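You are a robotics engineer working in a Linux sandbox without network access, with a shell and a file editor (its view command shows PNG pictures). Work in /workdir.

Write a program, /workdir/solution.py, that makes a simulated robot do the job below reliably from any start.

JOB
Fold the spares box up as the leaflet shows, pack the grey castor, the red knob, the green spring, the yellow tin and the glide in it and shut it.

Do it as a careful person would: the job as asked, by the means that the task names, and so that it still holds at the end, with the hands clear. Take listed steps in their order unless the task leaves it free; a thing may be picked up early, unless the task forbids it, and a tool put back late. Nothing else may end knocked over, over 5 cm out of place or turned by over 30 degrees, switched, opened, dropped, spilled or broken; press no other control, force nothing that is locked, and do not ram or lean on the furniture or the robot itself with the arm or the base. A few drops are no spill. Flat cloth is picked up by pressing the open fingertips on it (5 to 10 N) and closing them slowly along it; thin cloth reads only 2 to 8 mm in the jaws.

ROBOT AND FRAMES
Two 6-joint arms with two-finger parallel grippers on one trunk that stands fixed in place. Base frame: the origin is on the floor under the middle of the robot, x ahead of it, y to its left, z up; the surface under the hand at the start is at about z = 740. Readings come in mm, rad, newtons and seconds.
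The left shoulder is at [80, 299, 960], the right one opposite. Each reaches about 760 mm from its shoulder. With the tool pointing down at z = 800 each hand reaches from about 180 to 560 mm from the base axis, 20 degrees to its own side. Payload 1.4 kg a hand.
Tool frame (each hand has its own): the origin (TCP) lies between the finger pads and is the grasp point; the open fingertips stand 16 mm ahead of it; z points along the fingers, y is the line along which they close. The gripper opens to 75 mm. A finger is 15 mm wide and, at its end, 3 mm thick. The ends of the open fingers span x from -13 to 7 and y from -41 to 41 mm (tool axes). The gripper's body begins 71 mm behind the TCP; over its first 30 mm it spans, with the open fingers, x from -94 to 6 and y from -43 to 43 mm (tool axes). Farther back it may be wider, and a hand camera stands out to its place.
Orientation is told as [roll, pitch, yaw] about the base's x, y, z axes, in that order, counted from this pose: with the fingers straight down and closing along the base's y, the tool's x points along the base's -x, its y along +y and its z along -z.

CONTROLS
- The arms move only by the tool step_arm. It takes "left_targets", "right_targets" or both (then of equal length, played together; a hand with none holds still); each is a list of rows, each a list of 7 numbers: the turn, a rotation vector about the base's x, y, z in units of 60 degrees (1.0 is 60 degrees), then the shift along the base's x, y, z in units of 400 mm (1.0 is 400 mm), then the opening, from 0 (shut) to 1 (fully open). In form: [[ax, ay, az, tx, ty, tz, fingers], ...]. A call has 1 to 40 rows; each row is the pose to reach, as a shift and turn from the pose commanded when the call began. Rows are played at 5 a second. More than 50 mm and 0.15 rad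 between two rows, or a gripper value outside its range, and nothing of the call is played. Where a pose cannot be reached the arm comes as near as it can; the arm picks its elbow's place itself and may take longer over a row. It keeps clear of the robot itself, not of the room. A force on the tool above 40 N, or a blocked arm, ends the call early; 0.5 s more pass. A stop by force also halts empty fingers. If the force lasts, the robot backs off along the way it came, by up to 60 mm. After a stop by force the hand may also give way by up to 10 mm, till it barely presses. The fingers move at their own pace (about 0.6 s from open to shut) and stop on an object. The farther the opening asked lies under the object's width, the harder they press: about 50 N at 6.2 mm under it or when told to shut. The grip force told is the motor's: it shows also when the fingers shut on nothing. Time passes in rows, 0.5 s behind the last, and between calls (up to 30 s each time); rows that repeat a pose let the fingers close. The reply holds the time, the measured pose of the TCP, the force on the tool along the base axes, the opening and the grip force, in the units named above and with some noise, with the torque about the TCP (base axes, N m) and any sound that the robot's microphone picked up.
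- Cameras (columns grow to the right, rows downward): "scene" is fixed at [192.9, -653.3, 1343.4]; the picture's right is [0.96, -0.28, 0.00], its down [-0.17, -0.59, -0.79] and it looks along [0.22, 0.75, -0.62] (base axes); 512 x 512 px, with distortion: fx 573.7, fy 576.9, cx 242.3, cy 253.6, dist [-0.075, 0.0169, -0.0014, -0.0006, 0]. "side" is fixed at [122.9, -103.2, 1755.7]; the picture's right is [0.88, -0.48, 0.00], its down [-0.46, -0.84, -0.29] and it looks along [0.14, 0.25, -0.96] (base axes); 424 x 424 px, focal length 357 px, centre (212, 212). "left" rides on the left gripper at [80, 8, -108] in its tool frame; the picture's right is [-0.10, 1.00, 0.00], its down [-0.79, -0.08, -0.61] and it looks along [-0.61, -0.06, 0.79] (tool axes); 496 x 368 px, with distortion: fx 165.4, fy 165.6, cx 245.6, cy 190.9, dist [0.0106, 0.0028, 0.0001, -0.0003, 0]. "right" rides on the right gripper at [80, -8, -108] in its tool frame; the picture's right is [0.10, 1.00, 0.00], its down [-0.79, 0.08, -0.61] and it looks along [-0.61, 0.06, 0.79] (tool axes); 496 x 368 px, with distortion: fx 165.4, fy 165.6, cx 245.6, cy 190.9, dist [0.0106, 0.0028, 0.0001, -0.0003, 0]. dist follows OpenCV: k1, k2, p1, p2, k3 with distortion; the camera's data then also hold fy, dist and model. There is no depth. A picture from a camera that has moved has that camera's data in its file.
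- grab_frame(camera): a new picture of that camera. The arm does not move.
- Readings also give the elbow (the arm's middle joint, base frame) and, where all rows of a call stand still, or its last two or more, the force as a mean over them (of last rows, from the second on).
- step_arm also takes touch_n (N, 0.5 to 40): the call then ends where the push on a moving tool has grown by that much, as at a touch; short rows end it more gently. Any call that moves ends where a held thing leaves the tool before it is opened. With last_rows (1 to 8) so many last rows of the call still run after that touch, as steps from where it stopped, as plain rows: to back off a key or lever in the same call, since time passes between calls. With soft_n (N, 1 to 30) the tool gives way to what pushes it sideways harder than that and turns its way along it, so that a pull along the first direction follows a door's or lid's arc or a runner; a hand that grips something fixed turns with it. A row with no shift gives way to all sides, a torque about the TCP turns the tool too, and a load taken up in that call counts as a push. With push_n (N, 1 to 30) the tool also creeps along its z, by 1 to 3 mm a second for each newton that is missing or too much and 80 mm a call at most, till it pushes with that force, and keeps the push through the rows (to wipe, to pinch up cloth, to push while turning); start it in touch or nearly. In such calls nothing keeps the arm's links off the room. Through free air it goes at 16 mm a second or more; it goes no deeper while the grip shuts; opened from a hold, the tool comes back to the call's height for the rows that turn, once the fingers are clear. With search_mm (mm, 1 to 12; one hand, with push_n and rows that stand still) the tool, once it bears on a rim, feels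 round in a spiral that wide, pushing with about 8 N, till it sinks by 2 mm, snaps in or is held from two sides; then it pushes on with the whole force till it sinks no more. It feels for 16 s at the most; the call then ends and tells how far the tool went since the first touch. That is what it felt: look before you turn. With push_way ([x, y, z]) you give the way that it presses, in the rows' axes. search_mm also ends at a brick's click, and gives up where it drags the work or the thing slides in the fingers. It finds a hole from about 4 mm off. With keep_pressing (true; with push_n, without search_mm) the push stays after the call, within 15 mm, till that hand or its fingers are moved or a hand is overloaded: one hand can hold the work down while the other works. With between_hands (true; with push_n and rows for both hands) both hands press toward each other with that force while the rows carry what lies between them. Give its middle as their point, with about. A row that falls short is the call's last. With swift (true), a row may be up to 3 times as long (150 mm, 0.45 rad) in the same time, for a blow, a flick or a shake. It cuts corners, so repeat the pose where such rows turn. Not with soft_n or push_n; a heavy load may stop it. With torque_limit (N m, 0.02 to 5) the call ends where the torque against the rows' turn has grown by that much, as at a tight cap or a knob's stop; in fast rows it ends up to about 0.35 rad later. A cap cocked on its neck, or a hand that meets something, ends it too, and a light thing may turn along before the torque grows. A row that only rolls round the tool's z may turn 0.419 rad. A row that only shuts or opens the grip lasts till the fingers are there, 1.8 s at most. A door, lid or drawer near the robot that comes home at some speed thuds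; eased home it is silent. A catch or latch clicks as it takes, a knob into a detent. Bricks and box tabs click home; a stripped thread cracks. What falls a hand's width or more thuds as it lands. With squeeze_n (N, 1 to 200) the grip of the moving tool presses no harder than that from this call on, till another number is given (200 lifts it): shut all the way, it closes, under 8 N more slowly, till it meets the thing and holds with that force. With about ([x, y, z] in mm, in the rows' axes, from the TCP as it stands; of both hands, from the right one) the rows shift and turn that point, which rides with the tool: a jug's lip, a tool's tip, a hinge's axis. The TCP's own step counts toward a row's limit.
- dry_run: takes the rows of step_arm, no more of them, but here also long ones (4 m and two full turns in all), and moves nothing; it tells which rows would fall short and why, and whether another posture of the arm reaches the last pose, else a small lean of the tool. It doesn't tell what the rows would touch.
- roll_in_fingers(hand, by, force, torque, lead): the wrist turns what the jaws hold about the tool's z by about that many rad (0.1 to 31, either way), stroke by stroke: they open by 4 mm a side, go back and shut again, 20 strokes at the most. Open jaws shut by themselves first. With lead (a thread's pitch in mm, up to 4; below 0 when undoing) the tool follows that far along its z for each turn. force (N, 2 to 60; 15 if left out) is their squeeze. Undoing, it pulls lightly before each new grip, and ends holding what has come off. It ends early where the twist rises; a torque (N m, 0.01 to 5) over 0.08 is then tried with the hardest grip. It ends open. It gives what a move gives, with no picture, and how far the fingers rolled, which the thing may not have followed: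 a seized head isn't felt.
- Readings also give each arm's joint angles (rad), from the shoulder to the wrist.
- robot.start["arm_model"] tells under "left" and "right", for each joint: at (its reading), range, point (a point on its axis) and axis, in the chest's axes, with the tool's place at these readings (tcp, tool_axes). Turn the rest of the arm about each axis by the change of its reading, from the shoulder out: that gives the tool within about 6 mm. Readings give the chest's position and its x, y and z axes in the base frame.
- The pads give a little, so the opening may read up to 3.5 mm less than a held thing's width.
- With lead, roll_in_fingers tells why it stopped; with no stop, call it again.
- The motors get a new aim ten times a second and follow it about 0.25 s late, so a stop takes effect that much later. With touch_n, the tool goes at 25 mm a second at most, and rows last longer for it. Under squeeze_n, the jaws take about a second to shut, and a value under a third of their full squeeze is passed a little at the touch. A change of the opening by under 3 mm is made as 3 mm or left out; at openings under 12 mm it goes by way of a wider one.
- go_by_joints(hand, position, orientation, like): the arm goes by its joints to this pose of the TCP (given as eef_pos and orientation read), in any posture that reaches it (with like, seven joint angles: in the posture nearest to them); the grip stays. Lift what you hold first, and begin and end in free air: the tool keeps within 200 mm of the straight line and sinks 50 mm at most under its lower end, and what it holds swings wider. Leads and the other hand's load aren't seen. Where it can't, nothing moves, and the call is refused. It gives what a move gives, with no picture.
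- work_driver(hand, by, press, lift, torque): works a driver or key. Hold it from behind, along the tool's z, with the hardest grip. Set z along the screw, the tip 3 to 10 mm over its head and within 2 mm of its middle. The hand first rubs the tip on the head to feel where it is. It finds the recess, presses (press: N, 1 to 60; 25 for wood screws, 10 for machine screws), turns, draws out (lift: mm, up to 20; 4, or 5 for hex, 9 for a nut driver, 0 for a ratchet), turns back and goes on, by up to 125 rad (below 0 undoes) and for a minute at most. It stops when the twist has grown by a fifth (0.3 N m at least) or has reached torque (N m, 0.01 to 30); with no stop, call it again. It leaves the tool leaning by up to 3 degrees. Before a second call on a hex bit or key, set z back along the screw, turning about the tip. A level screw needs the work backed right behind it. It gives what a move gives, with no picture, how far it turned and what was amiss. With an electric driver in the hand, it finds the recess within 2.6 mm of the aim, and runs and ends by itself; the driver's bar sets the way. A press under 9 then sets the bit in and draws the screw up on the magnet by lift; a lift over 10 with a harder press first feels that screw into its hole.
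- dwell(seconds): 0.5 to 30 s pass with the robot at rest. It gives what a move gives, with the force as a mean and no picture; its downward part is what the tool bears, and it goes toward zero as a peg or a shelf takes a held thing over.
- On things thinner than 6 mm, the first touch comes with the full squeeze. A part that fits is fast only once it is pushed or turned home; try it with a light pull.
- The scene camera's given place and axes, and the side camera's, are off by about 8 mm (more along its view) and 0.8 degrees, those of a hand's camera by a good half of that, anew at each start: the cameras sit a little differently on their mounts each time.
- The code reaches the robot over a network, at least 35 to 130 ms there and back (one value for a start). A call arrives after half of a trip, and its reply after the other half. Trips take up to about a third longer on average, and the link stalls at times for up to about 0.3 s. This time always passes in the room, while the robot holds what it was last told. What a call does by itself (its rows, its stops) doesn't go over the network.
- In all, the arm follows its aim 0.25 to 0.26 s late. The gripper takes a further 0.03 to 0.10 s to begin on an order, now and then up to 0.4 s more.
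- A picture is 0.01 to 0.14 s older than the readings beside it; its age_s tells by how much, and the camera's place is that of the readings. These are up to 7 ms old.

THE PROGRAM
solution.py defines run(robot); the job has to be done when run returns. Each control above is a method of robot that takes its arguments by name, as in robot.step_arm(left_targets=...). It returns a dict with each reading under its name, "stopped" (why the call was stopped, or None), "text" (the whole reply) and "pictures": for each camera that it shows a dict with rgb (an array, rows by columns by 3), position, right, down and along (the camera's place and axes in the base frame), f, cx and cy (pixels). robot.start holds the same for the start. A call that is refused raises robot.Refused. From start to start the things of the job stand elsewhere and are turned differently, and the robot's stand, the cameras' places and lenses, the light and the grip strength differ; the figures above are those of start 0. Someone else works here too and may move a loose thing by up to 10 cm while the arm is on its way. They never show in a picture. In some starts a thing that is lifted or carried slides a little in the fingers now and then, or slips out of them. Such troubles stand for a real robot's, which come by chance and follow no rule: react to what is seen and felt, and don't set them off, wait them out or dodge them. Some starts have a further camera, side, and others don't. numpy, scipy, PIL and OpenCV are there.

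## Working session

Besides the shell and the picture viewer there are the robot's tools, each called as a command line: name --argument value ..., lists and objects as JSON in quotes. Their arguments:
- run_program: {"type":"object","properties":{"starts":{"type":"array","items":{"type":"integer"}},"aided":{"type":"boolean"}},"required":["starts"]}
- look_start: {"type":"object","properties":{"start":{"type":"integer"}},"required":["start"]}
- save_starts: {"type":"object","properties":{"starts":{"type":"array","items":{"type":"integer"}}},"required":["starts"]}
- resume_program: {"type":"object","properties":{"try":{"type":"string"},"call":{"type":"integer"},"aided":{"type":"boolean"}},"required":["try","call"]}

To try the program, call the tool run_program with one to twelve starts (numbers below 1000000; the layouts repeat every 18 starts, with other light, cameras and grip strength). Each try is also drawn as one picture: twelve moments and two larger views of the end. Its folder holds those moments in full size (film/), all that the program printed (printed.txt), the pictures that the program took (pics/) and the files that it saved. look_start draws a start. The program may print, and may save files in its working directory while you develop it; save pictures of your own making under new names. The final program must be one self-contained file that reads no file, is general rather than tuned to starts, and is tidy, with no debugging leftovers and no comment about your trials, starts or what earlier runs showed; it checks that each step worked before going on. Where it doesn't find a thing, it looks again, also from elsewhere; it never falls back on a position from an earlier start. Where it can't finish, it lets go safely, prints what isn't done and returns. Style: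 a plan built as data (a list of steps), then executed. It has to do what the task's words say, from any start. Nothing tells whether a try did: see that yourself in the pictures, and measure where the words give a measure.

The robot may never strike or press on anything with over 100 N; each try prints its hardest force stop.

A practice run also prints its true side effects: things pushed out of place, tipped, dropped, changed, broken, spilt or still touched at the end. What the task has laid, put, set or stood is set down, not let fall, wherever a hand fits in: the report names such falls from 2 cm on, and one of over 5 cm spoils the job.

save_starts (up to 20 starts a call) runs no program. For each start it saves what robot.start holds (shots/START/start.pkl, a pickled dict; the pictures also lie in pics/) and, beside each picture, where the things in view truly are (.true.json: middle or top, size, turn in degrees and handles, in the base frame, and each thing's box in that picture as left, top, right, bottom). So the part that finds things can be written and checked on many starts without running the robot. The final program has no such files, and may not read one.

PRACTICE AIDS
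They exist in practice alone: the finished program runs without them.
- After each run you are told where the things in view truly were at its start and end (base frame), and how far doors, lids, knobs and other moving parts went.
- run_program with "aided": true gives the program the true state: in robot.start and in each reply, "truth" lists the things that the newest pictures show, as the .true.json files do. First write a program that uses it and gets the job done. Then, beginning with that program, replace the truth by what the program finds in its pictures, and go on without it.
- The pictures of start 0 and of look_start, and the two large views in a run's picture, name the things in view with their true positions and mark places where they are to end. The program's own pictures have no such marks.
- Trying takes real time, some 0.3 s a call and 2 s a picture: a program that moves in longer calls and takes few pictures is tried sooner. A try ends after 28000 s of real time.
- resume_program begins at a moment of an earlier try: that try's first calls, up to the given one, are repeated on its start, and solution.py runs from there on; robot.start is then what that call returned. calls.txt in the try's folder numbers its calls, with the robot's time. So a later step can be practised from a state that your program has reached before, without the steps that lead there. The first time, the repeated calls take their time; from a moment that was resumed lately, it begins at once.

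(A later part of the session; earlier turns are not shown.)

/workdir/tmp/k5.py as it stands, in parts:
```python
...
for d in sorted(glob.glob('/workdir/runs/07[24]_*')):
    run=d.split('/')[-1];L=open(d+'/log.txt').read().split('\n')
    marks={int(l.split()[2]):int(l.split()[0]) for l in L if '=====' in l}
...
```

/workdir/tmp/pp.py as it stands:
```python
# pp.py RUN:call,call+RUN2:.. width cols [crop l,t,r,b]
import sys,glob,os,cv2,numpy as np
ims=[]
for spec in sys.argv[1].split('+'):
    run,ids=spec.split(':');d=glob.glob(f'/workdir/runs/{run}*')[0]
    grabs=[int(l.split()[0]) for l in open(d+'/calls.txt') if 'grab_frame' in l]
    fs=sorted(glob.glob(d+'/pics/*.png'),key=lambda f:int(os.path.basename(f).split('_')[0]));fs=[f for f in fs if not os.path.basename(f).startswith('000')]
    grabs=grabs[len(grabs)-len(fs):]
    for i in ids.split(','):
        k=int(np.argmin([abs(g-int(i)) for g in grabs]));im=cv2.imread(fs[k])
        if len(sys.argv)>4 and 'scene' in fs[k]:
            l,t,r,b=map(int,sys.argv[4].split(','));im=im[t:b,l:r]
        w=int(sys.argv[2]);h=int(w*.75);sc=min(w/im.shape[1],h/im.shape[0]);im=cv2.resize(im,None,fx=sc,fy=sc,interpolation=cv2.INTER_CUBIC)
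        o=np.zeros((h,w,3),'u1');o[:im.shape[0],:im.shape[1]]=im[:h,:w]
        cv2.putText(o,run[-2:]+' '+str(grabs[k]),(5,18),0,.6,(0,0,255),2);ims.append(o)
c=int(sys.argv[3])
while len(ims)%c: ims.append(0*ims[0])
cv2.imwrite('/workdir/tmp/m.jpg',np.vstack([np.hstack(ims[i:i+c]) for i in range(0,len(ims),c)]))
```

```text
truly, at the start (base frame, mm): spares box middle [499.0, -163.0, 741.0], turned -2.0 degrees; grey castor middle [400.0, -400.0, 760.0], turned -85.0 degrees; spares box inside top [499.0, -161.0, 743.0], turned -2.0 degrees; red knob middle [696.0, -206.0, 756.0], turned 164.0 degrees; green spring middle [550.0, -446.0, 753.0], turned -159.0 degrees; yellow tin middle [391.0, 208.0, 751.0], turned -20.0 degrees; glide middle [525.0, 245.0, 760.0], turned -133.0 degrees; spares box left front ear middle [373.0, -261.0, 741.0], turned to -0.0 degrees (shut 90.0, open 0.0); spares box left side middle [376.0, -159.0, 741.0], turned to 0.0 degrees (shut 90.0, open 0.0); grey castor wheels middle [377.0, -402.0, 760.0], turned to -0.0 degrees (shut 0.0, open 360.0); spares box front wall middle [496.0, -266.0, 741.0], turned to -0.0 degrees (shut 90.0, open 0.0); spares box wall top middle [495.0, -296.0, 741.0], turned to -0.0 degrees (shut 90.0, open 0.0); spares box inner wall middle [494.0, -325.0, 741.0], turned to -0.0 degrees (shut 90.0, open 0.0); spares box left lid wing middle [393.0, 45.0, 741.0], turned to 0.0 degrees (shut 90.0, open 0.0); spares box left back ear middle [379.0, -56.0, 741.0], turned to 0.0 degrees (shut 90.0, open 0.0); spares box back wall middle [502.0, -59.0, 741.0], turned to -0.0 degrees (shut 90.0, open 0.0)
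truly, at the end (base frame, mm): spares box middle [451.0, -193.0, 741.0], turned 8.0 degrees; grey castor middle [396.0, -163.0, 763.0], turned 41.0 degrees; spares box inside top [450.0, -191.0, 743.0], turned 8.0 degrees; red knob middle [453.0, -222.0, 759.0], turned 142.0 degrees; green spring middle [501.0, -201.0, 756.0], turned 62.0 degrees; yellow tin middle [480.0, -153.0, 754.0], turned 33.0 degrees; glide middle [395.0, -225.0, 763.0], turned 162.0 degrees; spares box left front ear middle [393.0, -275.0, 768.0], turned to 89.6 degrees (shut 90.0, open 0.0); spares box wall top middle [460.0, -266.0, 795.0], turned to 89.2 degrees (shut 90.0, open 0.0); spares box left side middle [355.0, -206.0, 768.0], turned to 89.2 degrees (shut 90.0, open 0.0); spares box front wall middle [461.0, -269.0, 768.0], turned to 89.5 degrees (shut 90.0, open 0.0); spares box inner wall middle [460.0, -262.0, 769.0], turned to 90.0 degrees (shut 90.0, open 0.0); grey castor wheels middle [411.0, -180.0, 763.0], turned to -6.5 degrees (shut 0.0, open 360.0); spares box left back ear middle [374.0, -128.0, 768.0], turned to 87.7 degrees (shut 90.0, open 0.0); spares box right side middle [547.0, -180.0, 768.0], turned to 89.2 degrees (shut 90.0, open 0.0); spares box left lid wing middle [337.0, -38.0, 818.0], turned to 88.7 degrees (shut 90.0, open 0.0)
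truly, parts that move: spares box left front ear turns from 90 (shut) to 0 (open) degrees: -0 at the start, -78.6 to 161.7 on the way, 89.6 at the end; spares box left side turns from 90 (shut) to 0 (open) degrees: 0 at the start, 0 to 161.2 on the way, 89.2 at the end; grey castor wheels turns from 0 (shut) to 360 (open) degrees: -0 at the start, -6.5 to 0.1 on the way, -6.5 at the end; spares box front wall turns from 90 (shut) to 0 (open) degrees: -0 at the start, -0.1 to 90.5 on the way, 89.5 at the end; spares box wall top turns from 90 (shut) to 0 (open) degrees: -0 at the start, -0 to 98.3 on the way, 89.2 at the end; spares box inner wall turns from 90 (shut) to 0 (open) degrees: -0 at the start, -0.4 to 108.9 on the way, 90 at the end; spares box left lid wing turns from 90 (shut) to 0 (open) degrees: 0 at the start, 0 to 171.8 on the way, 88.7 at the end; spares box left back ear turns from 90 (shut) to 0 (open) degrees: 0 at the start, -78.6 to 162.4 on the way, 87.7 at the end
failed at 13 shut the lid

start 134: the program ran to its end; ended at 1384 s after 748 calls; force stops 0; side effects: none; picture: runs/078_start134/film.png
truly, at the start (base frame, mm): spares box middle [444.0, -48.0, 741.0], turned -14.0 degrees; grey castor middle [350.0, -300.0, 760.0], turned -85.0 degrees; spares box inside top [444.0, -46.0, 743.0], turned -14.0 degrees; red knob middle [467.0, -312.0, 756.0], turned 97.0 degrees; green spring middle [652.0, -277.0, 753.0], turned 110.0 degrees; yellow tin middle [555.0, 421.0, 751.0], turned -125.0 degrees; glide middle [413.0, 340.0, 760.0], turned 15.0 degrees; spares box left front ear middle [299.0, -117.0, 741.0], turned to 0.0 degrees (shut 90.0, open 0.0); spares box left side middle [325.0, -17.0,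 741.0], turned to 0.0 degrees (shut 90.0, open 0.0); spares box front wall middle [418.0, -148.0, 741.0], turned to -0.0 degrees (shut 90.0, open 0.0); spares box wall top middle [411.0, -177.0, 741.0], turned to -0.0 degrees (shut 90.0, open 0.0); spares box inner wall middle [404.0, -205.0, 741.0], turned to -0.0 degrees (shut 90.0, open 0.0); grey castor wheels middle [327.0, -302.0, 760.0], turned to -0.0 degrees (shut 0.0, open 360.0); spares box left back ear middle [350.0, 82.0, 741.0], turned to 0.0 degrees (shut 90.0, open 0.0); spares box left lid wing middle [386.0, 178.0, 741.0], turned to 0.0 degrees (shut 90.0, open 0.0); spares box right front ear middle [538.0, -178.0, 741.0], turned to -0.0 degrees (shut 90.0, open 0.0)
truly, at the end (base frame, mm): spares box inside top [398.0, -25.0, 743.0], turned 7.0 degrees; spares box wall top middle [407.0, -99.0, 795.0], turned to 89.7 degrees (shut 90.0, open 0.0); spares box front wall middle [408.0, -102.0, 768.0], turned to 89.5 degrees (shut 90.0, open 0.0); spares box inner wall middle [407.0, -95.0, 768.0], turned to 89.5 degrees (shut 90.0, open 0.0); spares box left side middle [302.0, -38.0, 768.0], turned to 90.1 degrees (shut 90.0, open 0.0); spares box left lid wing middle [306.0, -33.0, 771.0], turned to 89.6 degrees (shut 90.0, open 0.0); spares box back wall middle [389.0, 51.0, 768.0], turned to 87.8 degrees (shut 90.0, open 0.0); spares box left back ear middle [322.0, 38.0, 768.0], turned to 89.5 degrees (shut 90.0, open 0.0); spares box lid middle [397.0, -19.0, 791.0], turned to 94.8 degrees (shut 90.0, open 0.0)
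truly, parts that move: spares box left front ear turns from 90 (shut) to 0 (open) degrees: 0 at the start, -77 to 162.3 on the way, 89.6 at the end; spares box left side turns from 90 (shut) to 0 (open) degrees: 0 at the start, 0 to 160.8 on the way, 90.1 at the end; spares box front wall turns from 90 (shut) to 0 (open) degrees: -0 at the start, -0.1 to 90.5 on the way, 89.5 at the end; spares box wall top turns from 90 (shut) to 0 (open) degrees: -0 at the start, -0 to 98.2 on the way, 89.7 at the end; spares box inner wall turns from 90 (shut) to 0 (open) degrees: -0 at the start, -0.6 to 109.1 on the way, 89.5 at the end; grey castor wheels turns from 0 (shut) to 360 (open) degrees: -0 at the start, -0.1 to 0.4 on the way, -0.1 at the end; spares box left back ear turns from 90 (shut) to 0 (open) degrees: 0 at the start, -77 to 162 on the way, 89.5 at the end; spares box left lid wing turns from 90 (shut) to 0 (open) degrees: 0 at the start, 0 to 172 on the way, 89.6 at the end

start 135: the program ran to its end; ended at 1500 s after 792 calls; force stops 0; side effects: none; picture: runs/078_start135/film.png
truly, at the start (base frame, mm): spares box middle [378.0, -168.0, 741.0], turned 4.0 degrees; grey castor middle [300.0, -400.0, 760.0], turned -85.0 degrees; spares box inside top [378.0, -166.0, 743.0], turned 4.0 degrees; red knob middle [467.0, -464.0, 756.0], turned 51.0 degrees; green spring middle [485.0, -385.0, 753.0], turned 165.0 degrees; yellow tin middle [252.0, 238.0, 751.0], turned -111.0 degrees; glide middle [535.0, 230.0, 760.0], turned 148.0 degrees; spares box left lid wing middle [252.0, 28.0, 741.0], turned to 0.0 degrees (shut 90.0, open 0.0); spares box lid middle [364.0, 33.0, 741.0], turned to 0.0 degrees (shut 90.0, open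 0.0); spares box left back ear middle [248.0, -74.0, 741.0], turned to 0.0 degrees (shut 90.0, open 0.0); spares box lid flap middle [357.0, 126.0, 741.0], turned to 0.0 degrees (shut 90.0, open 0.0); spares box back wall middle [371.0, -65.0, 741.0], turned to -0.0 degrees (shut 90.0, open 0.0); grey castor wheels middle [277.0, -402.0, 760.0], turned to -0.0 degrees (shut 0.0, open 360.0); spares box right lid wing middle [475.0, 44.0, 741.0], turned to 0.0 degrees (shut 90.0, open 0.0); spares box left side middle [255.0, -176.0, 741.0], turned to 0.0 degrees (shut 90.0, open 0.0); spares box right back ear middle [493.0, -57.0, 741.0], turned to 0.0 degrees (shut 90.0, open 0.0)
truly, at the end (base frame, mm): spares box middle [412.0, -26.0, 741.0], turned 5.0 degrees; spares box inside top [412.0, -24.0, 743.0], turned 5.0 degrees; spares box wall top middle [418.0, -99.0, 795.0], turned to 90.0 degrees (shut 90.0, open 0.0); spares box front wall middle [419.0, -102.0, 768.0], turned to 89.5 degrees (shut 90.0, open 0.0); spares box inner wall middle [418.0, -95.0, 768.0], turned to 89.2 degrees (shut 90.0, open 0.0); spares box left back ear middle [338.0, 41.0, 768.0], turned to 89.5 degrees (shut 90.0, open 0.0); spares box back wall middle [405.0, 52.0, 768.0], turned to 87.8 degrees (shut 90.0, open 0.0); spares box left side middle [316.0, -34.0, 768.0], turned to 89.7 degrees (shut 90.0, open 0.0); spares box left lid wing middle [320.0, -29.0, 771.0], turned to 89.7 degrees (shut 90.0, open 0.0); spares box lid middle [411.0, -19.0, 791.0], turned to 94.9 degrees (shut 90.0, open 0.0)
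truly, parts that move: spares box left lid wing turns from 90 (shut) to 0 (open) degrees: 0 at the start, 0 to 172 on the way, 89.7 at the end; spares box lid turns from 90 (shut) to 0 (open) degrees: 0 at the start, -0.6 to 94.9 on the way, 94.9 at the end; spares box left back ear turns from 90 (shut) to 0 (open) degrees: 0 at the start, -75.5 to 162.6 on the way, 89.5 at the end; spares box lid flap turns from 90 (shut) to 0 (open) degrees: 0 at the start, 0 to 124.5 on the way, 84.9 at the end; spares box back wall turns from 90 (shut) to 0 (open) degrees: -0 at the start, -0.7 to 90.5 on the way, 87.8 at the end; grey castor wheels turns from 0 (shut) to 360 (open) degrees: -0 at the start, -0.2 to 1.7 on the way, 1.7 at the end; spares box right lid wing turns from 90 (shut) to 0 (open) degrees: 0 at the start, 0 to 172 on the way, 89.8 at the end; spares box left side turns from 90 (shut) to 0 (open) degrees: 0 at the start, 0 to 160.4 on the way, 89.7 at the end

start 136: the program ran to its end; ended at 1607 s after 855 calls; force stops 0; side effects: none; picture: runs/078_start136/film.png
truly, at the start (base frame, mm): spares box middle [323.0, -126.0, 741.0], turned -28.0 degrees; grey castor middle [250.0, -400.0, 760.0], turned -85.0 degrees; spares box inside top [324.0, -125.0, 743.0], turned -28.0 degrees; red knob middle [483.0, -357.0, 756.0], turned 10.0 degrees; green spring middle [420.0, -428.0, 753.0], turned -57.0 degrees; yellow tin middle [321.0, 231.0, 751.0], turned -59.0 degrees; glide middle [473.0, 258.0, 760.0], turned -170.0 degrees; spares box left back ear middle [262.0, 22.0, 741.0], turned to 0.0 degrees (shut 90.0, open 0.0); spares box left side middle [214.0, -69.0, 741.0], turned to 0.0 degrees (shut 90.0, open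 0.0); spares box back wall middle [371.0, -35.0, 741.0], turned to -0.0 degrees (shut 90.0, open 0.0); spares box left lid wing middle [319.0, 107.0, 741.0], turned to 0.0 degrees (shut 90.0, open 0.0); spares box lid middle [417.0, 52.0, 741.0], turned to 0.0 degrees (shut 90.0, open 0.0); spares box inner wall middle [248.0, -270.0, 741.0], turned to -0.0 degrees (shut 90.0, open 0.0); spares box wall top middle [262.0, -244.0, 741.0], turned to -0.0 degrees (shut 90.0, open 0.0); spares box front wall middle [275.0, -218.0, 741.0], turned to -0.0 degrees (shut 90.0, open 0.0); grey castor wheels middle [227.0, -402.0, 760.0], turned to -0.0 degrees (shut 0.0, open 360.0)
truly, at the end (base frame, mm): spares box inside top [391.0, -34.0, 743.0], turned -1.0 degrees; spares box wall top middle [389.0, -109.0, 795.0], turned to 88.9 degrees (shut 90.0, open 0.0); spares box front wall middle [389.0, -113.0, 768.0], turned to 89.5 degrees (shut 90.0, open 0.0); spares box inner wall middle [390.0, -105.0, 769.0], turned to 90.4 degrees (shut 90.0, open 0.0); spares box lid flap middle [390.0, -101.0, 766.0], turned to 84.9 degrees (shut 90.0, open 0.0); spares box left side middle [294.0, -34.0, 768.0], turned to 89.9 degrees (shut 90.0, open 0.0); spares box left lid wing middle [298.0, -29.0, 771.0], turned to 88.1 degrees (shut 90.0, open 0.0); spares box back wall middle [392.0, 42.0, 768.0], turned to 87.8 degrees (shut 90.0, open 0.0); spares box lid middle [391.0, -29.0, 791.0], turned to 94.9 degrees (shut 90.0, open 0.0); spares box right side middle [487.0, -37.0, 768.0], turned to 89.7 degrees (shut 90.0, open 0.0)
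truly, parts that move: spares box left back ear turns from 90 (shut) to 0 (open) degrees: 0 at the start, -46.1 to 162.5 on the way, 89.5 at the end; spares box left side turns from 90 (shut) to 0 (open) degrees: 0 at the start, 0 to 151.3 on the way, 89.9 at the end; spares box back wall turns from 90 (shut) to 0 (open) degrees: -0 at the start, -0.8 to 90.5 on the way, 87.8 at the end; spares box left lid wing turns from 90 (shut) to 0 (open) degrees: 0 at the start, 0 to 170.9 on the way, 88.1 at the end; spares box lid turns from 90 (shut) to 0 (open) degrees: 0 at the start, -0.9 to 94.9 on the way, 94.9 at the end; spares box inner wall turns from 90 (shut) to 0 (open) degrees: -0 at the start, -1 to 110 on the way, 90.4 at the end; spares box wall top turns from 90 (shut) to 0 (open) degrees: -0 at the start, -0 to 98 on the way, 88.9 at the end; spares box front wall turns from 90 (shut) to 0 (open) degrees: -0 at the start, -0.1 to 90.5 on the way, 89.5 at the end

start 137: the program ran to its end; ended at 1498 s after 802 calls; force stops 0; side effects: none; picture: runs/078_start137/film.png
truly, at the start (base frame, mm): spares box middle [344.0, 61.0, 741.0], turned -9.0 degrees; grey castor middle [250.0, -200.0, 760.0], turned -85.0 degrees; spares box inside top [344.0, 63.0, 743.0], turned -9.0 degrees; red knob middle [464.0, -136.0, 756.0], turned 41.0 degrees; green spring middle [344.0, -249.0, 753.0], turned 155.0 degrees; yellow tin middle [313.0, 448.0, 751.0], turned -13.0 degrees; glide middle [220.0, 286.0, 760.0], turned 9.0 degrees; spares box wall top middle [322.0, -70.0, 741.0], turned to -0.0 degrees (shut 90.0, open 0.0); spares box front wall middle [327.0, -40.0, 741.0], turned to -0.0 degrees (shut 90.0, open 0.0);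 spares box inner wall middle [317.0, -99.0, 741.0], turned to -0.0 degrees (shut 90.0, open 0.0); spares box left front ear middle [206.0, -19.0, 741.0], turned to -0.0 degrees (shut 90.0, open 0.0); grey castor wheels middle [227.0, -202.0, 760.0], turned to -0.0 degrees (shut 0.0, open 360.0); spares box left side middle [222.0, 82.0, 741.0], turned to 0.0 degrees (shut 90.0, open 0.0); spares box right front ear middle [448.0, -60.0, 741.0], turned to -0.0 degrees (shut 90.0, open 0.0); spares box left back ear middle [240.0, 183.0, 741.0], turned to 0.0 degrees (shut 90.0, open 0.0); spares box back wall middle [361.0, 163.0, 741.0], turned to -0.0 degrees (shut 90.0, open 0.0)
truly, at the end (base frame, mm): spares box inside top [398.0, -33.0, 743.0], turned -5.0 degrees; spares box wall top middle [391.0, -108.0, 795.0], turned to 89.6 degrees (shut 90.0, open 0.0); spares box front wall middle [391.0, -111.0, 768.0], turned to 89.5 degrees (shut 90.0, open 0.0); spares box inner wall middle [392.0, -104.0, 768.0], turned to 89.6 degrees (shut 90.0, open 0.0); spares box left side middle [302.0, -26.0, 768.0], turned to 89.7 degrees (shut 90.0, open 0.0); spares box back wall middle [405.0, 43.0, 768.0], turned to 87.8 degrees (shut 90.0, open 0.0); spares box left lid wing middle [307.0, -21.0, 771.0], turned to 91.3 degrees (shut 90.0, open 0.0); spares box lid middle [399.0, -27.0, 791.0], turned to 94.9 degrees (shut 90.0, open 0.0); spares box right side middle [494.0, -43.0, 768.0], turned to 89.7 degrees (shut 90.0, open 0.0)
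truly, parts that move: spares box wall top turns from 90 (shut) to 0 (open) degrees: -0 at the start, -0 to 97.7 on the way, 89.6 at the end; spares box front wall turns from 90 (shut) to 0 (open) degrees: -0 at the start, -0 to 90.5 on the way, 89.5 at the end; spares box inner wall turns from 90 (shut) to 0 (open) degrees: -0 at the start, -0.1 to 110.7 on the way, 89.6 at the end; spares box left front ear turns from 90 (shut) to 0 (open) degrees: -0 at the start, -72 to 161.1 on the way, 89.6 at the end; grey castor wheels turns from 0 (shut) to 360 (open) degrees: -0 at the start, -0.2 to 2.1 on the way, -0.2 at the end; spares box left side turns from 90 (shut) to 0 (open) degrees: 0 at the start, 0 to 160.1 on the way, 89.7 at the end; spares box right front ear turns from 90 (shut) to 0 (open) degrees: -0 at the start, -54.6 to 159.3 on the way, 89.6 at the end; spares box left back ear turns from 90 (shut) to 0 (open) degrees: 0 at the start, -74.4 to 162.4 on the way, 89.5 at the end

start 138: the program ran to its end; ended at 1634 s after 779 calls; force stops 0; side effects: none; picture: runs/078_start138/film.png
truly, at the start (base frame, mm): spares box middle [434.0, -121.0, 741.0], turned -15.0 degrees; grey castor middle [300.0, -350.0, 760.0], turned -85.0 degrees; spares box inside top [434.0, -119.0, 743.0], turned -15.0 degrees; red knob middle [593.0, -403.0, 756.0], turned 113.0 degrees; green spring middle [312.0, -456.0, 753.0], turned -137.0 degrees; yellow tin middle [345.0, 323.0, 751.0], turned -83.0 degrees; glide middle [546.0, 264.0, 760.0], turned -96.0 degrees; grey castor wheels middle [277.0, -352.0, 760.0], turned to -0.0 degrees (shut 0.0, open 360.0); spares box left front ear middle [288.0, -189.0, 741.0], turned to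 -0.0 degrees (shut 90.0, open 0.0); spares box inner wall middle [392.0, -278.0, 741.0], turned to -0.0 degrees (shut 90.0, open 0.0); spares box wall top middle [399.0, -250.0, 741.0], turned to -0.0 degrees (shut 90.0, open 0.0); spares box front wall middle [407.0, -221.0, 741.0], turned to -0.0 degrees (shut 90.0, open 0.0); spares box left side middle [315.0, -89.0, 741.0], turned to 0.0 degrees (shut 90.0, open 0.0); spares box right front ear middle [526.0, -252.0, 741.0], turned to -0.0 degrees (shut 90.0, open 0.0); spares box lid flap middle [510.0, 164.0, 741.0], turned to 0.0 degrees (shut 90.0, open 0.0); spares box left back ear middle [341.0, 10.0, 741.0], turned to 0.0 degrees (shut 90.0, open 0.0)
truly, at the end (base frame, mm): glide middle [342.0, -62.0, 760.0], turned -16.0 degrees; spares box wall top middle [405.0, -226.0, 795.0], turned to 88.4 degrees (shut 90.0, open 0.0); spares box front wall middle [406.0, -229.0, 768.0], turned to 89.5 degrees (shut 90.0, open 0.0); spares box left side middle [288.0, -192.0, 768.0], turned to 89.7 degrees (shut 90.0, open 0.0); spares box inner wall middle [403.0, -222.0, 769.0], turned to 90.8 degrees (shut 90.0, open 0.0); spares box left lid wing middle [291.0, -186.0, 771.0], turned to 91.8 degrees (shut 90.0, open 0.0); spares box lid flap middle [402.0, -218.0, 766.0], turned to 84.9 degrees (shut 90.0, open 0.0); spares box lid middle [376.0, -151.0, 791.0], turned to 94.8 degrees (shut 90.0, open 0.0); spares box left back ear middle [289.0, -113.0, 768.0], turned to 89.5 degrees (shut 90.0, open 0.0); spares box back wall middle [350.0, -85.0, 768.0], turned to 87.8 degrees (shut 90.0, open 0.0); spares box right side middle [468.0, -122.0, 768.0], turned to 89.7 degrees (shut 90.0, open 0.0)
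truly, parts that move: grey castor wheels turns from 0 (shut) to 360 (open) degrees: -0 at the start, -4.7 to 0.4 on the way, -3.5 at the end; spares box left front ear turns from 90 (shut) to 0 (open) degrees: -0 at the start, -72.6 to 162.3 on the way, 89.6 at the end; spares box inner wall turns from 90 (shut) to 0 (open) degrees: -0 at the start, -1.4 to 110.9 on the way, 90.8 at the end; spares box wall top turns from 90 (shut) to 0 (open) degrees: -0 at the start, -0 to 97.8 on the way, 88.4 at the end; spares box front wall turns from 90 (shut) to 0 (open) degrees: -0 at the start, -0.1 to 90.6 on the way, 89.5 at the end; spares box left side turns from 90 (shut) to 0 (open) degrees: 0 at the start, 0 to 160 on the way, 89.7 at the end; spares box right front ear turns from 90 (shut) to 0 (open) degrees: -0 at the start, -33.4 to 158.6 on the way, 89.6 at the end; spares box lid flap turns from 90 (shut) to 0 (open) degrees: 0 at the start, 0 to 121.2 on the way, 84.9 at the end

start 139: the program ran to its end; ended at 1573 s after 812 calls; force stops 2, the hardest at 40 N; side effects: none; picture: runs/078_start139/film.png
truly, at the start (base frame, mm): spares box middle [447.0, -7.0, 741.0], turned -8.0 degrees; grey castor middle [350.0, -300.0, 760.0], turned -85.0 degrees; spares box inside top [447.0, -6.0, 743.0], turned -8.0 degrees; red knob middle [505.0, -276.0, 756.0], turned -177.0 degrees; green spring middle [330.0, -375.0, 753.0], turned -130.0 degrees; yellow tin middle [299.0, 302.0, 751.0], turned 9.0 degrees; glide middle [272.0, 389.0, 760.0], turned 79.0 degrees; spares box left back ear middle [340.0, 112.0, 741.0], turned to 0.0 degrees (shut 90.0, open 0.0); spares box left side middle [325.0, 11.0, 741.0], turned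 to 0.0 degrees (shut 90.0, open 0.0); spares box inner wall middle [423.0, -168.0, 741.0], turned to -0.0 degrees (shut 90.0, open 0.0); spares box wall top middle [427.0, -139.0, 741.0], turned to -0.0 degrees (shut 90.0, open 0.0); grey castor wheels middle [327.0, -302.0, 760.0], turned to -0.0 degrees (shut 0.0, open 360.0); spares box left front ear middle [310.0, -91.0, 741.0], turned to -0.0 degrees (shut 90.0, open 0.0); spares box front wall middle [432.0, -110.0, 741.0], turned to -0.0 degrees (shut 90.0, open 0.0); spares box left lid wing middle [366.0, 211.0, 741.0], turned to 0.0 degrees (shut 90.0, open 0.0); spares box back wall middle [462.0, 95.0, 741.0], turned to -0.0 degrees (shut 90.0, open 0.0)
truly, at the end (base frame, mm): spares box inside top [405.0, -24.0, 743.0], turned 7.0 degrees; spares box wall top middle [414.0, -98.0, 795.0], turned to 89.8 degrees (shut 90.0, open 0.0); spares box front wall middle [415.0, -102.0, 768.0], turned to 89.5 degrees (shut 90.0, open 0.0); spares box inner wall middle [414.0, -95.0, 768.0], turned to 89.4 degrees (shut 90.0, open 0.0); spares box left side middle [309.0, -38.0, 768.0], turned to 89.7 degrees (shut 90.0, open 0.0); spares box left lid wing middle [316.0, -32.0, 771.0], turned to 98.4 degrees (shut 90.0, open 0.0); spares box back wall middle [395.0, 51.0, 768.0], turned to 87.8 degrees (shut 90.0, open 0.0); spares box lid middle [404.0, -19.0, 791.0], turned to 94.8 degrees (shut 90.0, open 0.0)
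truly, parts that move: spares box left back ear turns from 90 (shut) to 0 (open) degrees: 0 at the start, -75.3 to 161.4 on the way, 89.5 at the end; spares box left side turns from 90 (shut) to 0 (open) degrees: 0 at the start, 0 to 160.4 on the way, 89.7 at the end; spares box inner wall turns from 90 (shut) to 0 (open) degrees: -0 at the start, -0.6 to 109.2 on the way, 89.4 at the end; spares box wall top turns from 90 (shut) to 0 (open) degrees: -0 at the start, -0 to 97.7 on the way, 89.8 at the end; grey castor wheels turns from 0 (shut) to 360 (open) degrees: -0 at the start, -0 to 1.1 on the way, 0.8 at the end; spares box left front ear turns from 90 (shut) to 0 (open) degrees: -0 at the start, -75.3 to 161.4 on the way, 89.6 at the end; spares box front wall turns from 90 (shut) to 0 (open) degrees: -0 at the start, -0.1 to 90.5 on the way, 89.5 at the end; spares box left lid wing turns from 90 (shut) to 0 (open) degrees: 0 at the start, 0 to 172 on the way, 98.4 at the end

start 140: the program ran to its end; ended at 1559 s after 777 calls; force stops 0; side effects: none; picture: runs/078_start140/film.png
truly, at the start (base frame, mm): spares box middle [268.0, 21.0, 741.0], turned -162.0 degrees; grey castor middle [250.0, -400.0, 760.0], turned -85.0 degrees; spares box inside top [269.0, 20.0, 743.0], turned -162.0 degrees; red knob middle [434.0, -331.0, 756.0], turned -102.0 degrees; green spring middle [317.0, -380.0, 753.0], turned -16.0 degrees; yellow tin middle [531.0, 150.0, 751.0], turned -129.0 degrees; glide middle [439.0, 222.0, 760.0], turned -160.0 degrees; spares box lid flap middle [360.0, -259.0, 741.0], turned to 0.0 degrees (shut 90.0, open 0.0); spares box lid middle [331.0, -170.0, 741.0], turned to 0.0 degrees (shut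 90.0, open 0.0); spares box right lid wing middle [225.0, -208.0, 741.0], turned to 0.0 degrees (shut 90.0, open 0.0); grey castor wheels middle [227.0, -402.0, 760.0], turned to -0.0 degrees (shut 0.0, open 360.0); spares box left lid wing middle [438.0, -138.0, 741.0], turned to 0.0 degrees (shut 90.0, open 0.0); spares box back wall middle [300.0, -77.0, 741.0], turned to -0.0 degrees (shut 90.0, open 0.0); spares box right back ear middle [183.0, -114.0, 741.0], turned to 0.0 degrees (shut 90.0, open 0.0); spares box inner wall middle [218.0, 176.0, 741.0], turned to -0.0 degrees (shut 90.0, open 0.0); spares box left back ear middle [417.0, -38.0, 741.0], turned to 0.0 degrees (shut 90.0, open 0.0)
truly, at the end (base frame, mm): spares box inside top [396.0, 43.0, 743.0], turned -180.0 degrees; spares box wall top middle [395.0, 118.0, 795.0], turned to 90.1 degrees (shut 90.0, open 0.0); spares box front wall middle [395.0, 121.0, 768.0], turned to 89.5 degrees (shut 90.0, open 0.0); spares box lid flap middle [395.0, 110.0, 766.0], turned to 84.9 degrees (shut 90.0, open 0.0); spares box right side middle [300.0, 44.0, 768.0], turned to 90.4 degrees (shut 90.0, open 0.0); spares box right lid wing middle [304.0, 39.0, 771.0], turned to 90.6 degrees (shut 90.0, open 0.0); spares box lid middle [396.0, 37.0, 791.0], turned to 94.9 degrees (shut 90.0, open 0.0); spares box right back ear middle [329.0, -29.0, 768.0], turned to 89.5 degrees (shut 90.0, open 0.0); spares box back wall middle [396.0, -33.0, 768.0], turned to 87.8 degrees (shut 90.0, open 0.0); leaflet middle [627.0, -127.0, 873.0], turned -89.0 degrees; spares box left side middle [492.0, 45.0, 768.0], turned to 89.7 degrees (shut 90.0, open 0.0); spares box left lid wing middle [488.0, 40.0, 771.0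], turned to 90.6 degrees (shut 90.0, open 0.0)
truly, parts that move: spares box lid flap turns from 90 (shut) to 0 (open) degrees: 0 at the start, 0 to 127 on the way, 84.9 at the end; spares box lid turns from 90 (shut) to 0 (open) degrees: 0 at the start, -0.8 to 94.9 on the way, 94.9 at the end; spares box right lid wing turns from 90 (shut) to 0 (open) degrees: 0 at the start, 0 to 172 on the way, 90.6 at the end; grey castor wheels turns from 0 (shut) to 360 (open) degrees: -0 at the start, -0.6 to 1 on the way, 0.9 at the end; spares box left lid wing turns from 90 (shut) to 0 (open) degrees: 0 at the start, 0 to 170.2 on the way, 90.6 at the end; spares box back wall turns from 90 (shut) to 0 (open) degrees: -0 at the start, -0.5 to 90.5 on the way, 87.8 at the end; spares box right back ear turns from 90 (shut) to 0 (open) degrees: 0 at the start, -49.4 to 162.5 on the way, 89.5 at the end; spares box inner wall turns from 90 (shut) to 0 (open) degrees: -0 at the start, -0.2 to 109.8 on the way, 89.1 at the end

start 142: the program ran to its end; ended at 1415 s after 737 calls; force stops 0; side effects: none; picture: runs/078_start142/film.png
truly, at the start (base frame, mm): spares box middle [466.0, -51.0, 741.0], turned -11.0 degrees; grey castor middle [400.0, -300.0, 760.0], turned -85.0 degrees; spares box inside top [466.0, -49.0, 743.0], turned -11.0 degrees; red knob middle [651.0, -110.0, 756.0], turned -63.0 degrees; green spring middle [583.0, -326.0, 753.0], turned -16.0 degrees; yellow tin middle [384.0, 265.0, 751.0], turned -85.0 degrees; glide middle [417.0, 354.0, 760.0], turned 125.0 degrees; spares box left back ear middle [365.0, 74.0, 741.0], turned to 0.0 degrees (shut 90.0, open 0.0); spares box left front ear middle [325.0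, -128.0, 741.0], turned to -0.0 degrees (shut 90.0, open 0.0); spares box left lid wing middle [396.0, 171.0, 741.0], turned to 0.0 degrees (shut 90.0, open 0.0); spares box left side middle [345.0, -27.0, 741.0], turned to 0.0 degrees (shut 90.0, open 0.0); grey castor wheels middle [377.0, -302.0, 760.0], turned to -0.0 degrees (shut 0.0, open 360.0); spares box wall top middle [439.0, -182.0, 741.0], turned to -0.0 degrees (shut 90.0, open 0.0); spares box front wall middle [445.0, -152.0, 741.0], turned to -0.0 degrees (shut 90.0, open 0.0); spares box inner wall middle [434.0, -210.0, 741.0], turned to -0.0 degrees (shut 90.0, open 0.0); spares box back wall middle [486.0, 50.0, 741.0], turned to -0.0 degrees (shut 90.0, open 0.0)
truly, at the end (base frame, mm): spares box middle [405.0, -30.0, 741.0], turned 7.0 degrees; spares box inside top [404.0, -29.0, 743.0], turned 7.0 degrees; spares box wall top middle [413.0, -103.0, 795.0], turned to 88.9 degrees (shut 90.0, open 0.0); spares box front wall middle [414.0, -107.0, 768.0], turned to 89.5 degrees (shut 90.0, open 0.0); spares box inner wall middle [413.0, -100.0, 769.0], turned to 90.4 degrees (shut 90.0, open 0.0); spares box left side middle [309.0, -42.0, 768.0], turned to 90.1 degrees (shut 90.0, open 0.0); spares box left lid wing middle [313.0, -36.0, 771.0], turned to 90.3 degrees (shut 90.0, open 0.0); spares box left back ear middle [329.0, 35.0, 768.0], turned to 89.5 degrees (shut 90.0, open 0.0); spares box back wall middle [395.0, 47.0, 768.0], turned to 87.8 degrees (shut 90.0, open 0.0); spares box lid middle [404.0, -23.0, 791.0], turned to 94.9 degrees (shut 90.0, open 0.0)
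truly, parts that move: spares box left back ear turns from 90 (shut) to 0 (open) degrees: 0 at the start, -74.9 to 162.6 on the way, 89.5 at the end; spares box left front ear turns from 90 (shut) to 0 (open) degrees: -0 at the start, -75 to 162.5 on the way, 89.6 at the end; spares box left lid wing turns from 90 (shut) to 0 (open) degrees: 0 at the start, 0 to 172 on the way, 90.3 at the end; spares box left side turns from 90 (shut) to 0 (open) degrees: 0 at the start, 0 to 160.3 on the way, 90.1 at the end; grey castor wheels turns from 0 (shut) to 360 (open) degrees: -0 at the start, -0 to 2.7 on the way, 2.2 at the end; spares box wall top turns from 90 (shut) to 0 (open) degrees: -0 at the start, -0 to 98.2 on the way, 88.9 at the end; spares box front wall turns from 90 (shut) to 0 (open) degrees: -0 at the start, -8.3 to 90.6 on the way, 89.5 at the end; spares box inner wall turns from 90 (shut) to 0 (open) degrees: -0 at the start, -0.4 to 109.6 on the way, 90.4 at the end
```

```bash
cd /workdir; for d in runs/078_*; do grep -H -E "TROUBLE|CRASH|FAILED" $d/log.txt | sed 's#runs/##; s#/log.txt##' | cut -c1-170; done; echo; sed -n '/===== 8 /,/===== 13/p' runs/078_start138/log.txt | cut -c1-190
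```

```text
078_start129:413 TROUBLE a move was cut short: stopped in row 4 (left hand): the force on the t ['stand_up:55', 'crack:73', 'play:78']
078_start132:839 TROUBLE the box does not look as it should ['close_up:150', 'check:32', 'inspect:93', 'inspect:334']
078_start132:862 TROUBLE again the box does not look as it should ['recover:193', 'check:32', 'inspect:93', 'inspect:334']
078_start132:865 TROUBLE the box is not where it was ['close_up:152', 'press_top:353', 'begin:99', 'look:144']
078_start132:888 TROUBLE again the box does not look as it should ['recover:193', 'check:32', 'inspect:93', 'inspect:334']
078_start132:891 TROUBLE the box is not where it was ['close_up:152', 'press_top:353', 'begin:99', 'look:144']
078_start132:914 TROUBLE again the box does not look as it should ['recover:193', 'check:32', 'inspect:93', 'inspect:334']
078_start132:917 TROUBLE the box is not where it was ['close_up:152', 'press_top:353', 'begin:99', 'look:144']
078_start132:940 TROUBLE again the box does not look as it should ['recover:193', 'check:32', 'inspect:93', 'inspect:334']
078_start132:940 FAILED
078_start138:680 TROUBLE the box is not where it was ['close_up:149', 'shut_lid:155', 'begin:86', 'look:144']
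078_start139:125 TROUBLE a move was cut short: stopped in row 3 (right hand): the force on the  ['stand_up:57', 'fold_over:188', 'slip_under:171', 'play:78']
078_start139:347 TROUBLE a move was cut short: stopped in row 5 (left hand): the force on the t ['stand_up:55', 'crack:73', 'play:78']

551 ===== 8 pack the grey castor t=1142 real=1778
551 aside grey castor
551 plan_carry grey castor right [  0. -10.] 48 0.2s
554   fit True [554] 0.97 d [-0.2  0.1 -0. ]
554   score 1.88
554   sight grey castor 2.8 [ 279 -354]/10 true [ 277 -352  760]/5 tilt 90
556   fit True [556] 0.95 d [-0.   0.1  0. ]
556   score 1.82
556   sight grey castor 0.0 [ 279 -354]/10 true [ 277 -352  760]/5 tilt 90
557 down [-125 -302    8] plan [-123 -302    9] w74.9 [0 0 0] F [ 1  0 -1] 
558   load 44.9
559   load 44.9
559 choose setting 0.42 right [  0. -10.  48.] None 0.0s
560   load 44.9
561   fit True [561] 0.80 d [0. 0. 0.]
562   load 44.9
564 *set [  23 -351    8] plan [  25 -351    9] w44.9 [ 0  0 -2] F [ 0  0 -4] 403 -53 -1.0 front=90 inner=90 Lwing=92 Lside=90 lid=9 flap=59 Rwing=88 Rside=89 top=89
566   fit True [566] 0.80 d [0. 0. 0.]
566   score 1.84
566   sight grey castor 6.3 [ 421 -410]/-100 true [ 419 -408  760]/264 tilt 90
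566 plan_carry grey castor right [180.   5.] 19 0.4s
569   fit True [569] 0.76 d [0.1 0.1 0. ]
569   score 1.85
569   sight grey castor 6.3 [ 422 -408]/-90 true [ 419 -408  760]/264 tilt 90
571   fit True [571] 0.61 d [0.  0.1 0. ]
571   score 1.76
571   sight grey castor 0.0 [ 422 -408]/-90 true [ 419 -408  760]/264 tilt 90
572 down [  22 -355    8] plan [  23 -354    9] w74.9 [0 0 0] F [ 1  1 -2] 
573   load 44.7
574   load 44.7
574 choose setting 0.26 right [180.   5.   1.] None 0.0s
576   load 44.7
577   fit True [577] 0.97 d [ 0.2 -0.1 -0. ]
578   load 44.7
580 *set [-38  19   9] plan [-33  22  12] w44.7 [ 0  0 -2] F [ 2  1 -3] 403 -53 -1.0 back=40 front=90 inner=90 Lbe=88 Lfe=90 Lside=90 Rbe=85 Rside=89 top=89
582   fit True [582] 0.97 d [0. 0. 0.]
582   inbox grey castor 2.13 [366 -34]/119 true [363 -31 763]/114 tilt 90
582 ===== 9 pack the red knob t=1210 real=1877
582 plan_carry red knob right [40. 32.] 36 0.1s
584   fit True [584] 0.77 d [-0.1  0.  -0. ]
584   score 1.43
584   sight red knob 1.8 [ 594 -405]/0 true [ 593 -403  756]/203 tilt 0
586   fit True [586] 0.59 d [-0.1  0.  -0. ]
586   score 1.32
586   sight red knob 0.0 [ 594 -405]/0 true [ 593 -403  756]/203 tilt 0
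587 down [ 199 -346    9] plan [ 198 -347    8] w74.7 [0 0 0] F [ 1  0 -3] 
588   load 41.2
589   load 41.2
589 choose setting 0.84 right [ 0. 32.  2.] None 0.0s
590   load 41.2
591   fit True [591] 0.80 d [-0.  -0.1 -0. ]
592   load 41.2
594 *set [ -1 -33   9] plan [  2 -31  11] w41.2 [ 0  0 -2] F [ 3  2 -4] 403 -53 -1.0 back=40 front=90 inner=90 Lbe=88 Lfe=90 Lside=90 Rbe=85 Rside=89 top=89
596   fit True [596] 0.91 d [-0.  -0.1  0. ]
596   inbox red knob 1.92 [400 -83]/-61 true [399 -83 759]/103 tilt 0
596 ===== 10 pack the green spring t=1240 real=1930
596 aside green spring
596 plan_carry green spring right [180.   5.] 48 0.4s
598   fit True [598] 0.80 d [0. 0. 0.]
598   score 1.69
598   sight green spring 2.5 [ 314 -458]/130 true [ 312 -456  753]/-47 tilt 90
600   fit True [600] 0.80 d [0. 0. 0.]
600   score 1.74
600   sight green spring 1.2 [ 315 -458]/130 true [ 312 -456  753]/-47 tilt 90
601 down [ -83 -405    3] plan [ -84 -405    4] w63.0 [0 0 0] F [ 1  0 -1] 
602   load 27.3
603   load 27.3
603 choose setting 0.1 right [180.   5.  32.] None 0.0s
604   load 27.3
605   fit True [605] 0.94 d [ 0. -0.  0.]
606   load 27.3
608 *set [   2 -413    2] plan [   5 -414    4] w27.3 [ 0  0 -2] F [-1  0 -4] 403 -53 -1.0 back=40 front=90 inner=90 Lwing=92 Lside=90 lid=9 flap=59 Rwing=88 Rside=89 top=89
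610   fit True [610] 0.94 d [ 0. -0.  0.]
610   score 1.73
610   sight green spring 0.0 [ 401 -466]/180 true [ 399 -465  753]/0 tilt 90
610 plan_carry green spring right [160.   5.] 6 0.4s
612   fit True [612] 0.80 d [0. 0. 0.]
612   score 1.73
612   sight green spring 1.2 [ 401 -465]/180 true [ 399 -465  753]/0 tilt 90
614   fit True [614] 0.80 d [0. 0. 0.]
614   score 1.73
614   sight green spring 0.0 [ 401 -465]/180 true [ 399 -465  753]/0 tilt 90
615 down [   2 -412    4] plan [   2 -411    4] w63.0 [0 0 0] F [ 0  0 -2] 
616   load 27.3
617   load 27.3
617 choose setting 3.43 right [160.   5.  28.] None 0.0s
618   load 27.3
619   fit True [619] 0.90 d [ 0. -0. -0.]
620   load 27.3
622 *set [ 49 -15   6] plan [ 55 -13   7] w27.3 [ 0  0 -2] F [ 3  2 -4] 403 -53 -1.0 back=40 front=90 inner=90 Lbe=88 Lside=90 Rbe=85 Rfe=90 Rside=89 top=89
624   fit True [624] 0.90 d [ 0.1 -0.  -0. ]
624   inbox green spring 1.85 [452 -69]/-16 true [451 -69 756]/144 tilt 90
624 ===== 11 pack the yellow tin t=1292 real=2011
624 plan_carry yellow tin left [320.   5.] 17 0.1s
627   fit True [627] 0.79 d [ 0. -0.  0.]
627   score 1.78
627   sight yellow tin 1.2 [345 323]/0 true [345 323 751]/7 tilt 0
629   fit True [629] 0.85 d [0. 0. 0.]
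629   score 1.78
629   sight yellow tin 0.0 [345 323]/0 true [345 323 751]/7 tilt 0
630 down [-65 376   3] plan [-63 376   3] w75.0 [0 0 0] F [-1  1 -1] 
631   load 45.7
632   load 45.7
632 choose setting 1.83 left [0. 5. 6.] None 0.0s
633   load 45.7
634   fit True [634] 0.77 d [-0.   0.1  0. ]
635   load 45.7
637 *set [34 35  6] plan [37 34  6] w45.7 [ 0  0 -2] F [ 4 -4 -2] 403 -53 -1.0 back=40 front=90 inner=90 Lbe=88 Rbe=85 Rfe=90 Rside=89 top=89
639   fit True [639] 0.77 d [0.3 0.9 0. ]
639   inbox yellow tin 2.34 [438 -19]/59 true [437 -18 754]/106 tilt 0
639 ===== 12 pack the glide t=1326 real=2057
639 plan_carry glide left [ 0. 20.] 56 0.1s
641   fit True [641] 0.80 d [0. 0. 0.]
641   score 1.63
641   sight glide 1.8 [563 353]/0 true [560 352 760]/163 tilt 0
643   fit True [643] 0.80 d [0. 0. 0.]
643   score 1.64
643   sight glide 0.0 [563 353]/0 true [560 352 760]/163 tilt 0
644 down [157 408  24] plan [156 408  21] w45.7 [0 0 0] F [ 0  1 -2] 
645 !! stopped in row 1 (left hand): the held thing left the tool; the commanded pose is now the  ('left', array([ 0, -1,  0]), [-0.11, 0.91, 0.0, 1.32, 0.55, 1.53, -0.11])
646   load 9.8
647   load 9.8
647 choose setting 1.87 left [ 0. 20.  1.] None 0.0s
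648   load 9.8
649   fit False [649] 0.11 d [0. 0. 0.]
650   load 9.8
652 *set [-55 -28  32] plan [-55 -29  24] w9.8 [ 0  0 -2] F [ 0 -2 -7] 394 -163 17.0 back=90 Lbe=90 Lwing=92 Lside=90 lid=37 Rbe=90 Rwing=88 Rside=89
654   settle left [-2  3 -6] 0.017
654   fit False [654] 0.12 d [0. 0. 0.]
654   inbox glide 0.77 [348 -78]/-91 true [346 -75 760]/73 tilt 0
657   settle left [ 1 -2  2] 0.008
658   settle right [-2  0  0] 0.004
661   settle left [ 0 -1  0] 0.001
662   settle right [ 0 -1  0] 0.003
665   settle left [0 0 1] 0.002
666   settle right [0 1 0] 0.001
666   fit False [657, 658, 661, 662, 665, 666] 0.05 d [0. 0. 0.]
670   settle right [0 0 0] 0.001
678   fit False [669, 670, 673, 674, 677, 678] 0.14 d [0. 0. 0.]
678 ===== 13 shut the lid t=1422 real=2248
```

```bash
cd /workdir; sed -n 640,656p runs/078_start138/calls.txt; python3 tmp/pp.py 078_start138:636,639,641,643,649,652 496 3; sed -n '/===== 13/,$p' runs/078_start138/log.txt | cut -c1-170 | head -24
```

```text
640 1332.5 s step_arm
641 1332.6 s grab_frame
642 1333.9 s step_arm
643 1334.0 s grab_frame
644 1336.2 s step_arm
645 1338.6 s step_arm
646 1340.6 s step_arm
647 1342.2 s step_arm
648 1349.8 s step_arm
649 1349.9 s grab_frame
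650 1353.6 s step_arm
651 1353.7 s grab_frame
652 1353.8 s grab_frame
653 1356.4 s step_arm
654 1356.5 s grab_frame
655 1363.8 s step_arm
656 1366.9 s step_arm
678 ===== 13 shut the lid t=1422 real=2248
678 room 1 404,-53,-1:0.7 0s
678 choose swinging_lid 0.74 left [  0. -90. -42.   0.] [  0. -71. -90.   0.  32.] 0.1s
680   fit False [680] 0.09 d [0. 0. 0.]
680 TROUBLE the box is not where it was ['close_up:149', 'shut_lid:155', 'begin:86', 'look:144']
687   view right 125 [-80  80 206] -45 0.9s
690   view left 125 [-80  80 206] -45 0.6s
692   fit False [689, 692] 0.17 d [0. 0. 0.]
704   fit True [695, 696, 699, 700, 703, 704] 0.90 d [  -1.4 -129.1   21.6]
704 B 402 -182 20.9 Lbe=91 Lfe=91 Lside=90 Lwing=92 Rbe=88 Rfe=86 Rside=89 Rwing=89 back=36 flap=61 front=89 inner=90 lid=14 top=89
706 T 403 -182 21.0 inner=90 Lbe=88 Lwing=92 Lside=90 lid=15 flap=60 Rwing=88 top=89
706 room 1 402,-182,21:0.8 0s
706 choose swinging_lid 0.84 left [  0. -90. -42.   0.] [  0. -71. -90.   0.  32.] 0.1s
708   fit True [708] 0.98 d [-0.2  0.3 -0. ]
709 hold [ -3 -70  61] plan [  0 -71  61] w0.0 [  0   0 -11] F [  2   0 -11] 
712   fit True [712] 0.76 d [ 0.6 -3.5 -0.4]
714 choose tucking 0.72 right [ 0.  0. 15. 32.] None 0.0s
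717 #steer [50] [  0  25 103] plan [ 0 31 95] w72.1 [ 0 -2 -2] F [ 2 -6 -3] 404 -184 21.0 back=90 Lbe=90 Lwing=92 lid=50 flap=59 Rbe=90 Rwing=88 top=89
719 #steer [58] [ 0 22 96] plan [ 0 24 89] w72.1 [ 0 -2 -3] F [ 2 -6 -4] 405 -186 21.0 back=90 Lbe=90 Lwing=92 lid=55 flap=59 Rbe=90 Rwing=88 top=89
721 #steer [58] [ 0 21 94] plan [ 0 24 89] w72.1 [ 0 -2 -4] F [ 0  0 -3] 405 -186 21.0 back=90 Lbe=90 Lwing=92 lid=57 flap=59 Rbe=90 Rwing=88 top=89
723 #steer [58] [ 1 21 92] plan [ 0 24 89] w72.1 [ 0 -3 -4] F [ 1 -3 -4] 405 -186 21.0 back=90 front=90 inner=90 Lbe=90 lid=58 flap=64 Rbe=90 top=89
723 steer [58, 60] [  0 -71 119] plan [  0 -71 120] w0.0 [0 0 0] F [-2  2 -1] 
725 #steer [58] [ 1 21 90] plan [ 0 24 89] w72.0 [ 0 -4 -4] F [-1 -4 -3] 405 -186 21.0 back=90 front=90 inner=90 Lbe=90 lid=60 flap=84 Rbe=90 top=89
725 steer [58, 80] [  0 -65 111] plan [  0 -65 112] w0.0 [ 0  2 -1] F [-2  5  0] 
```

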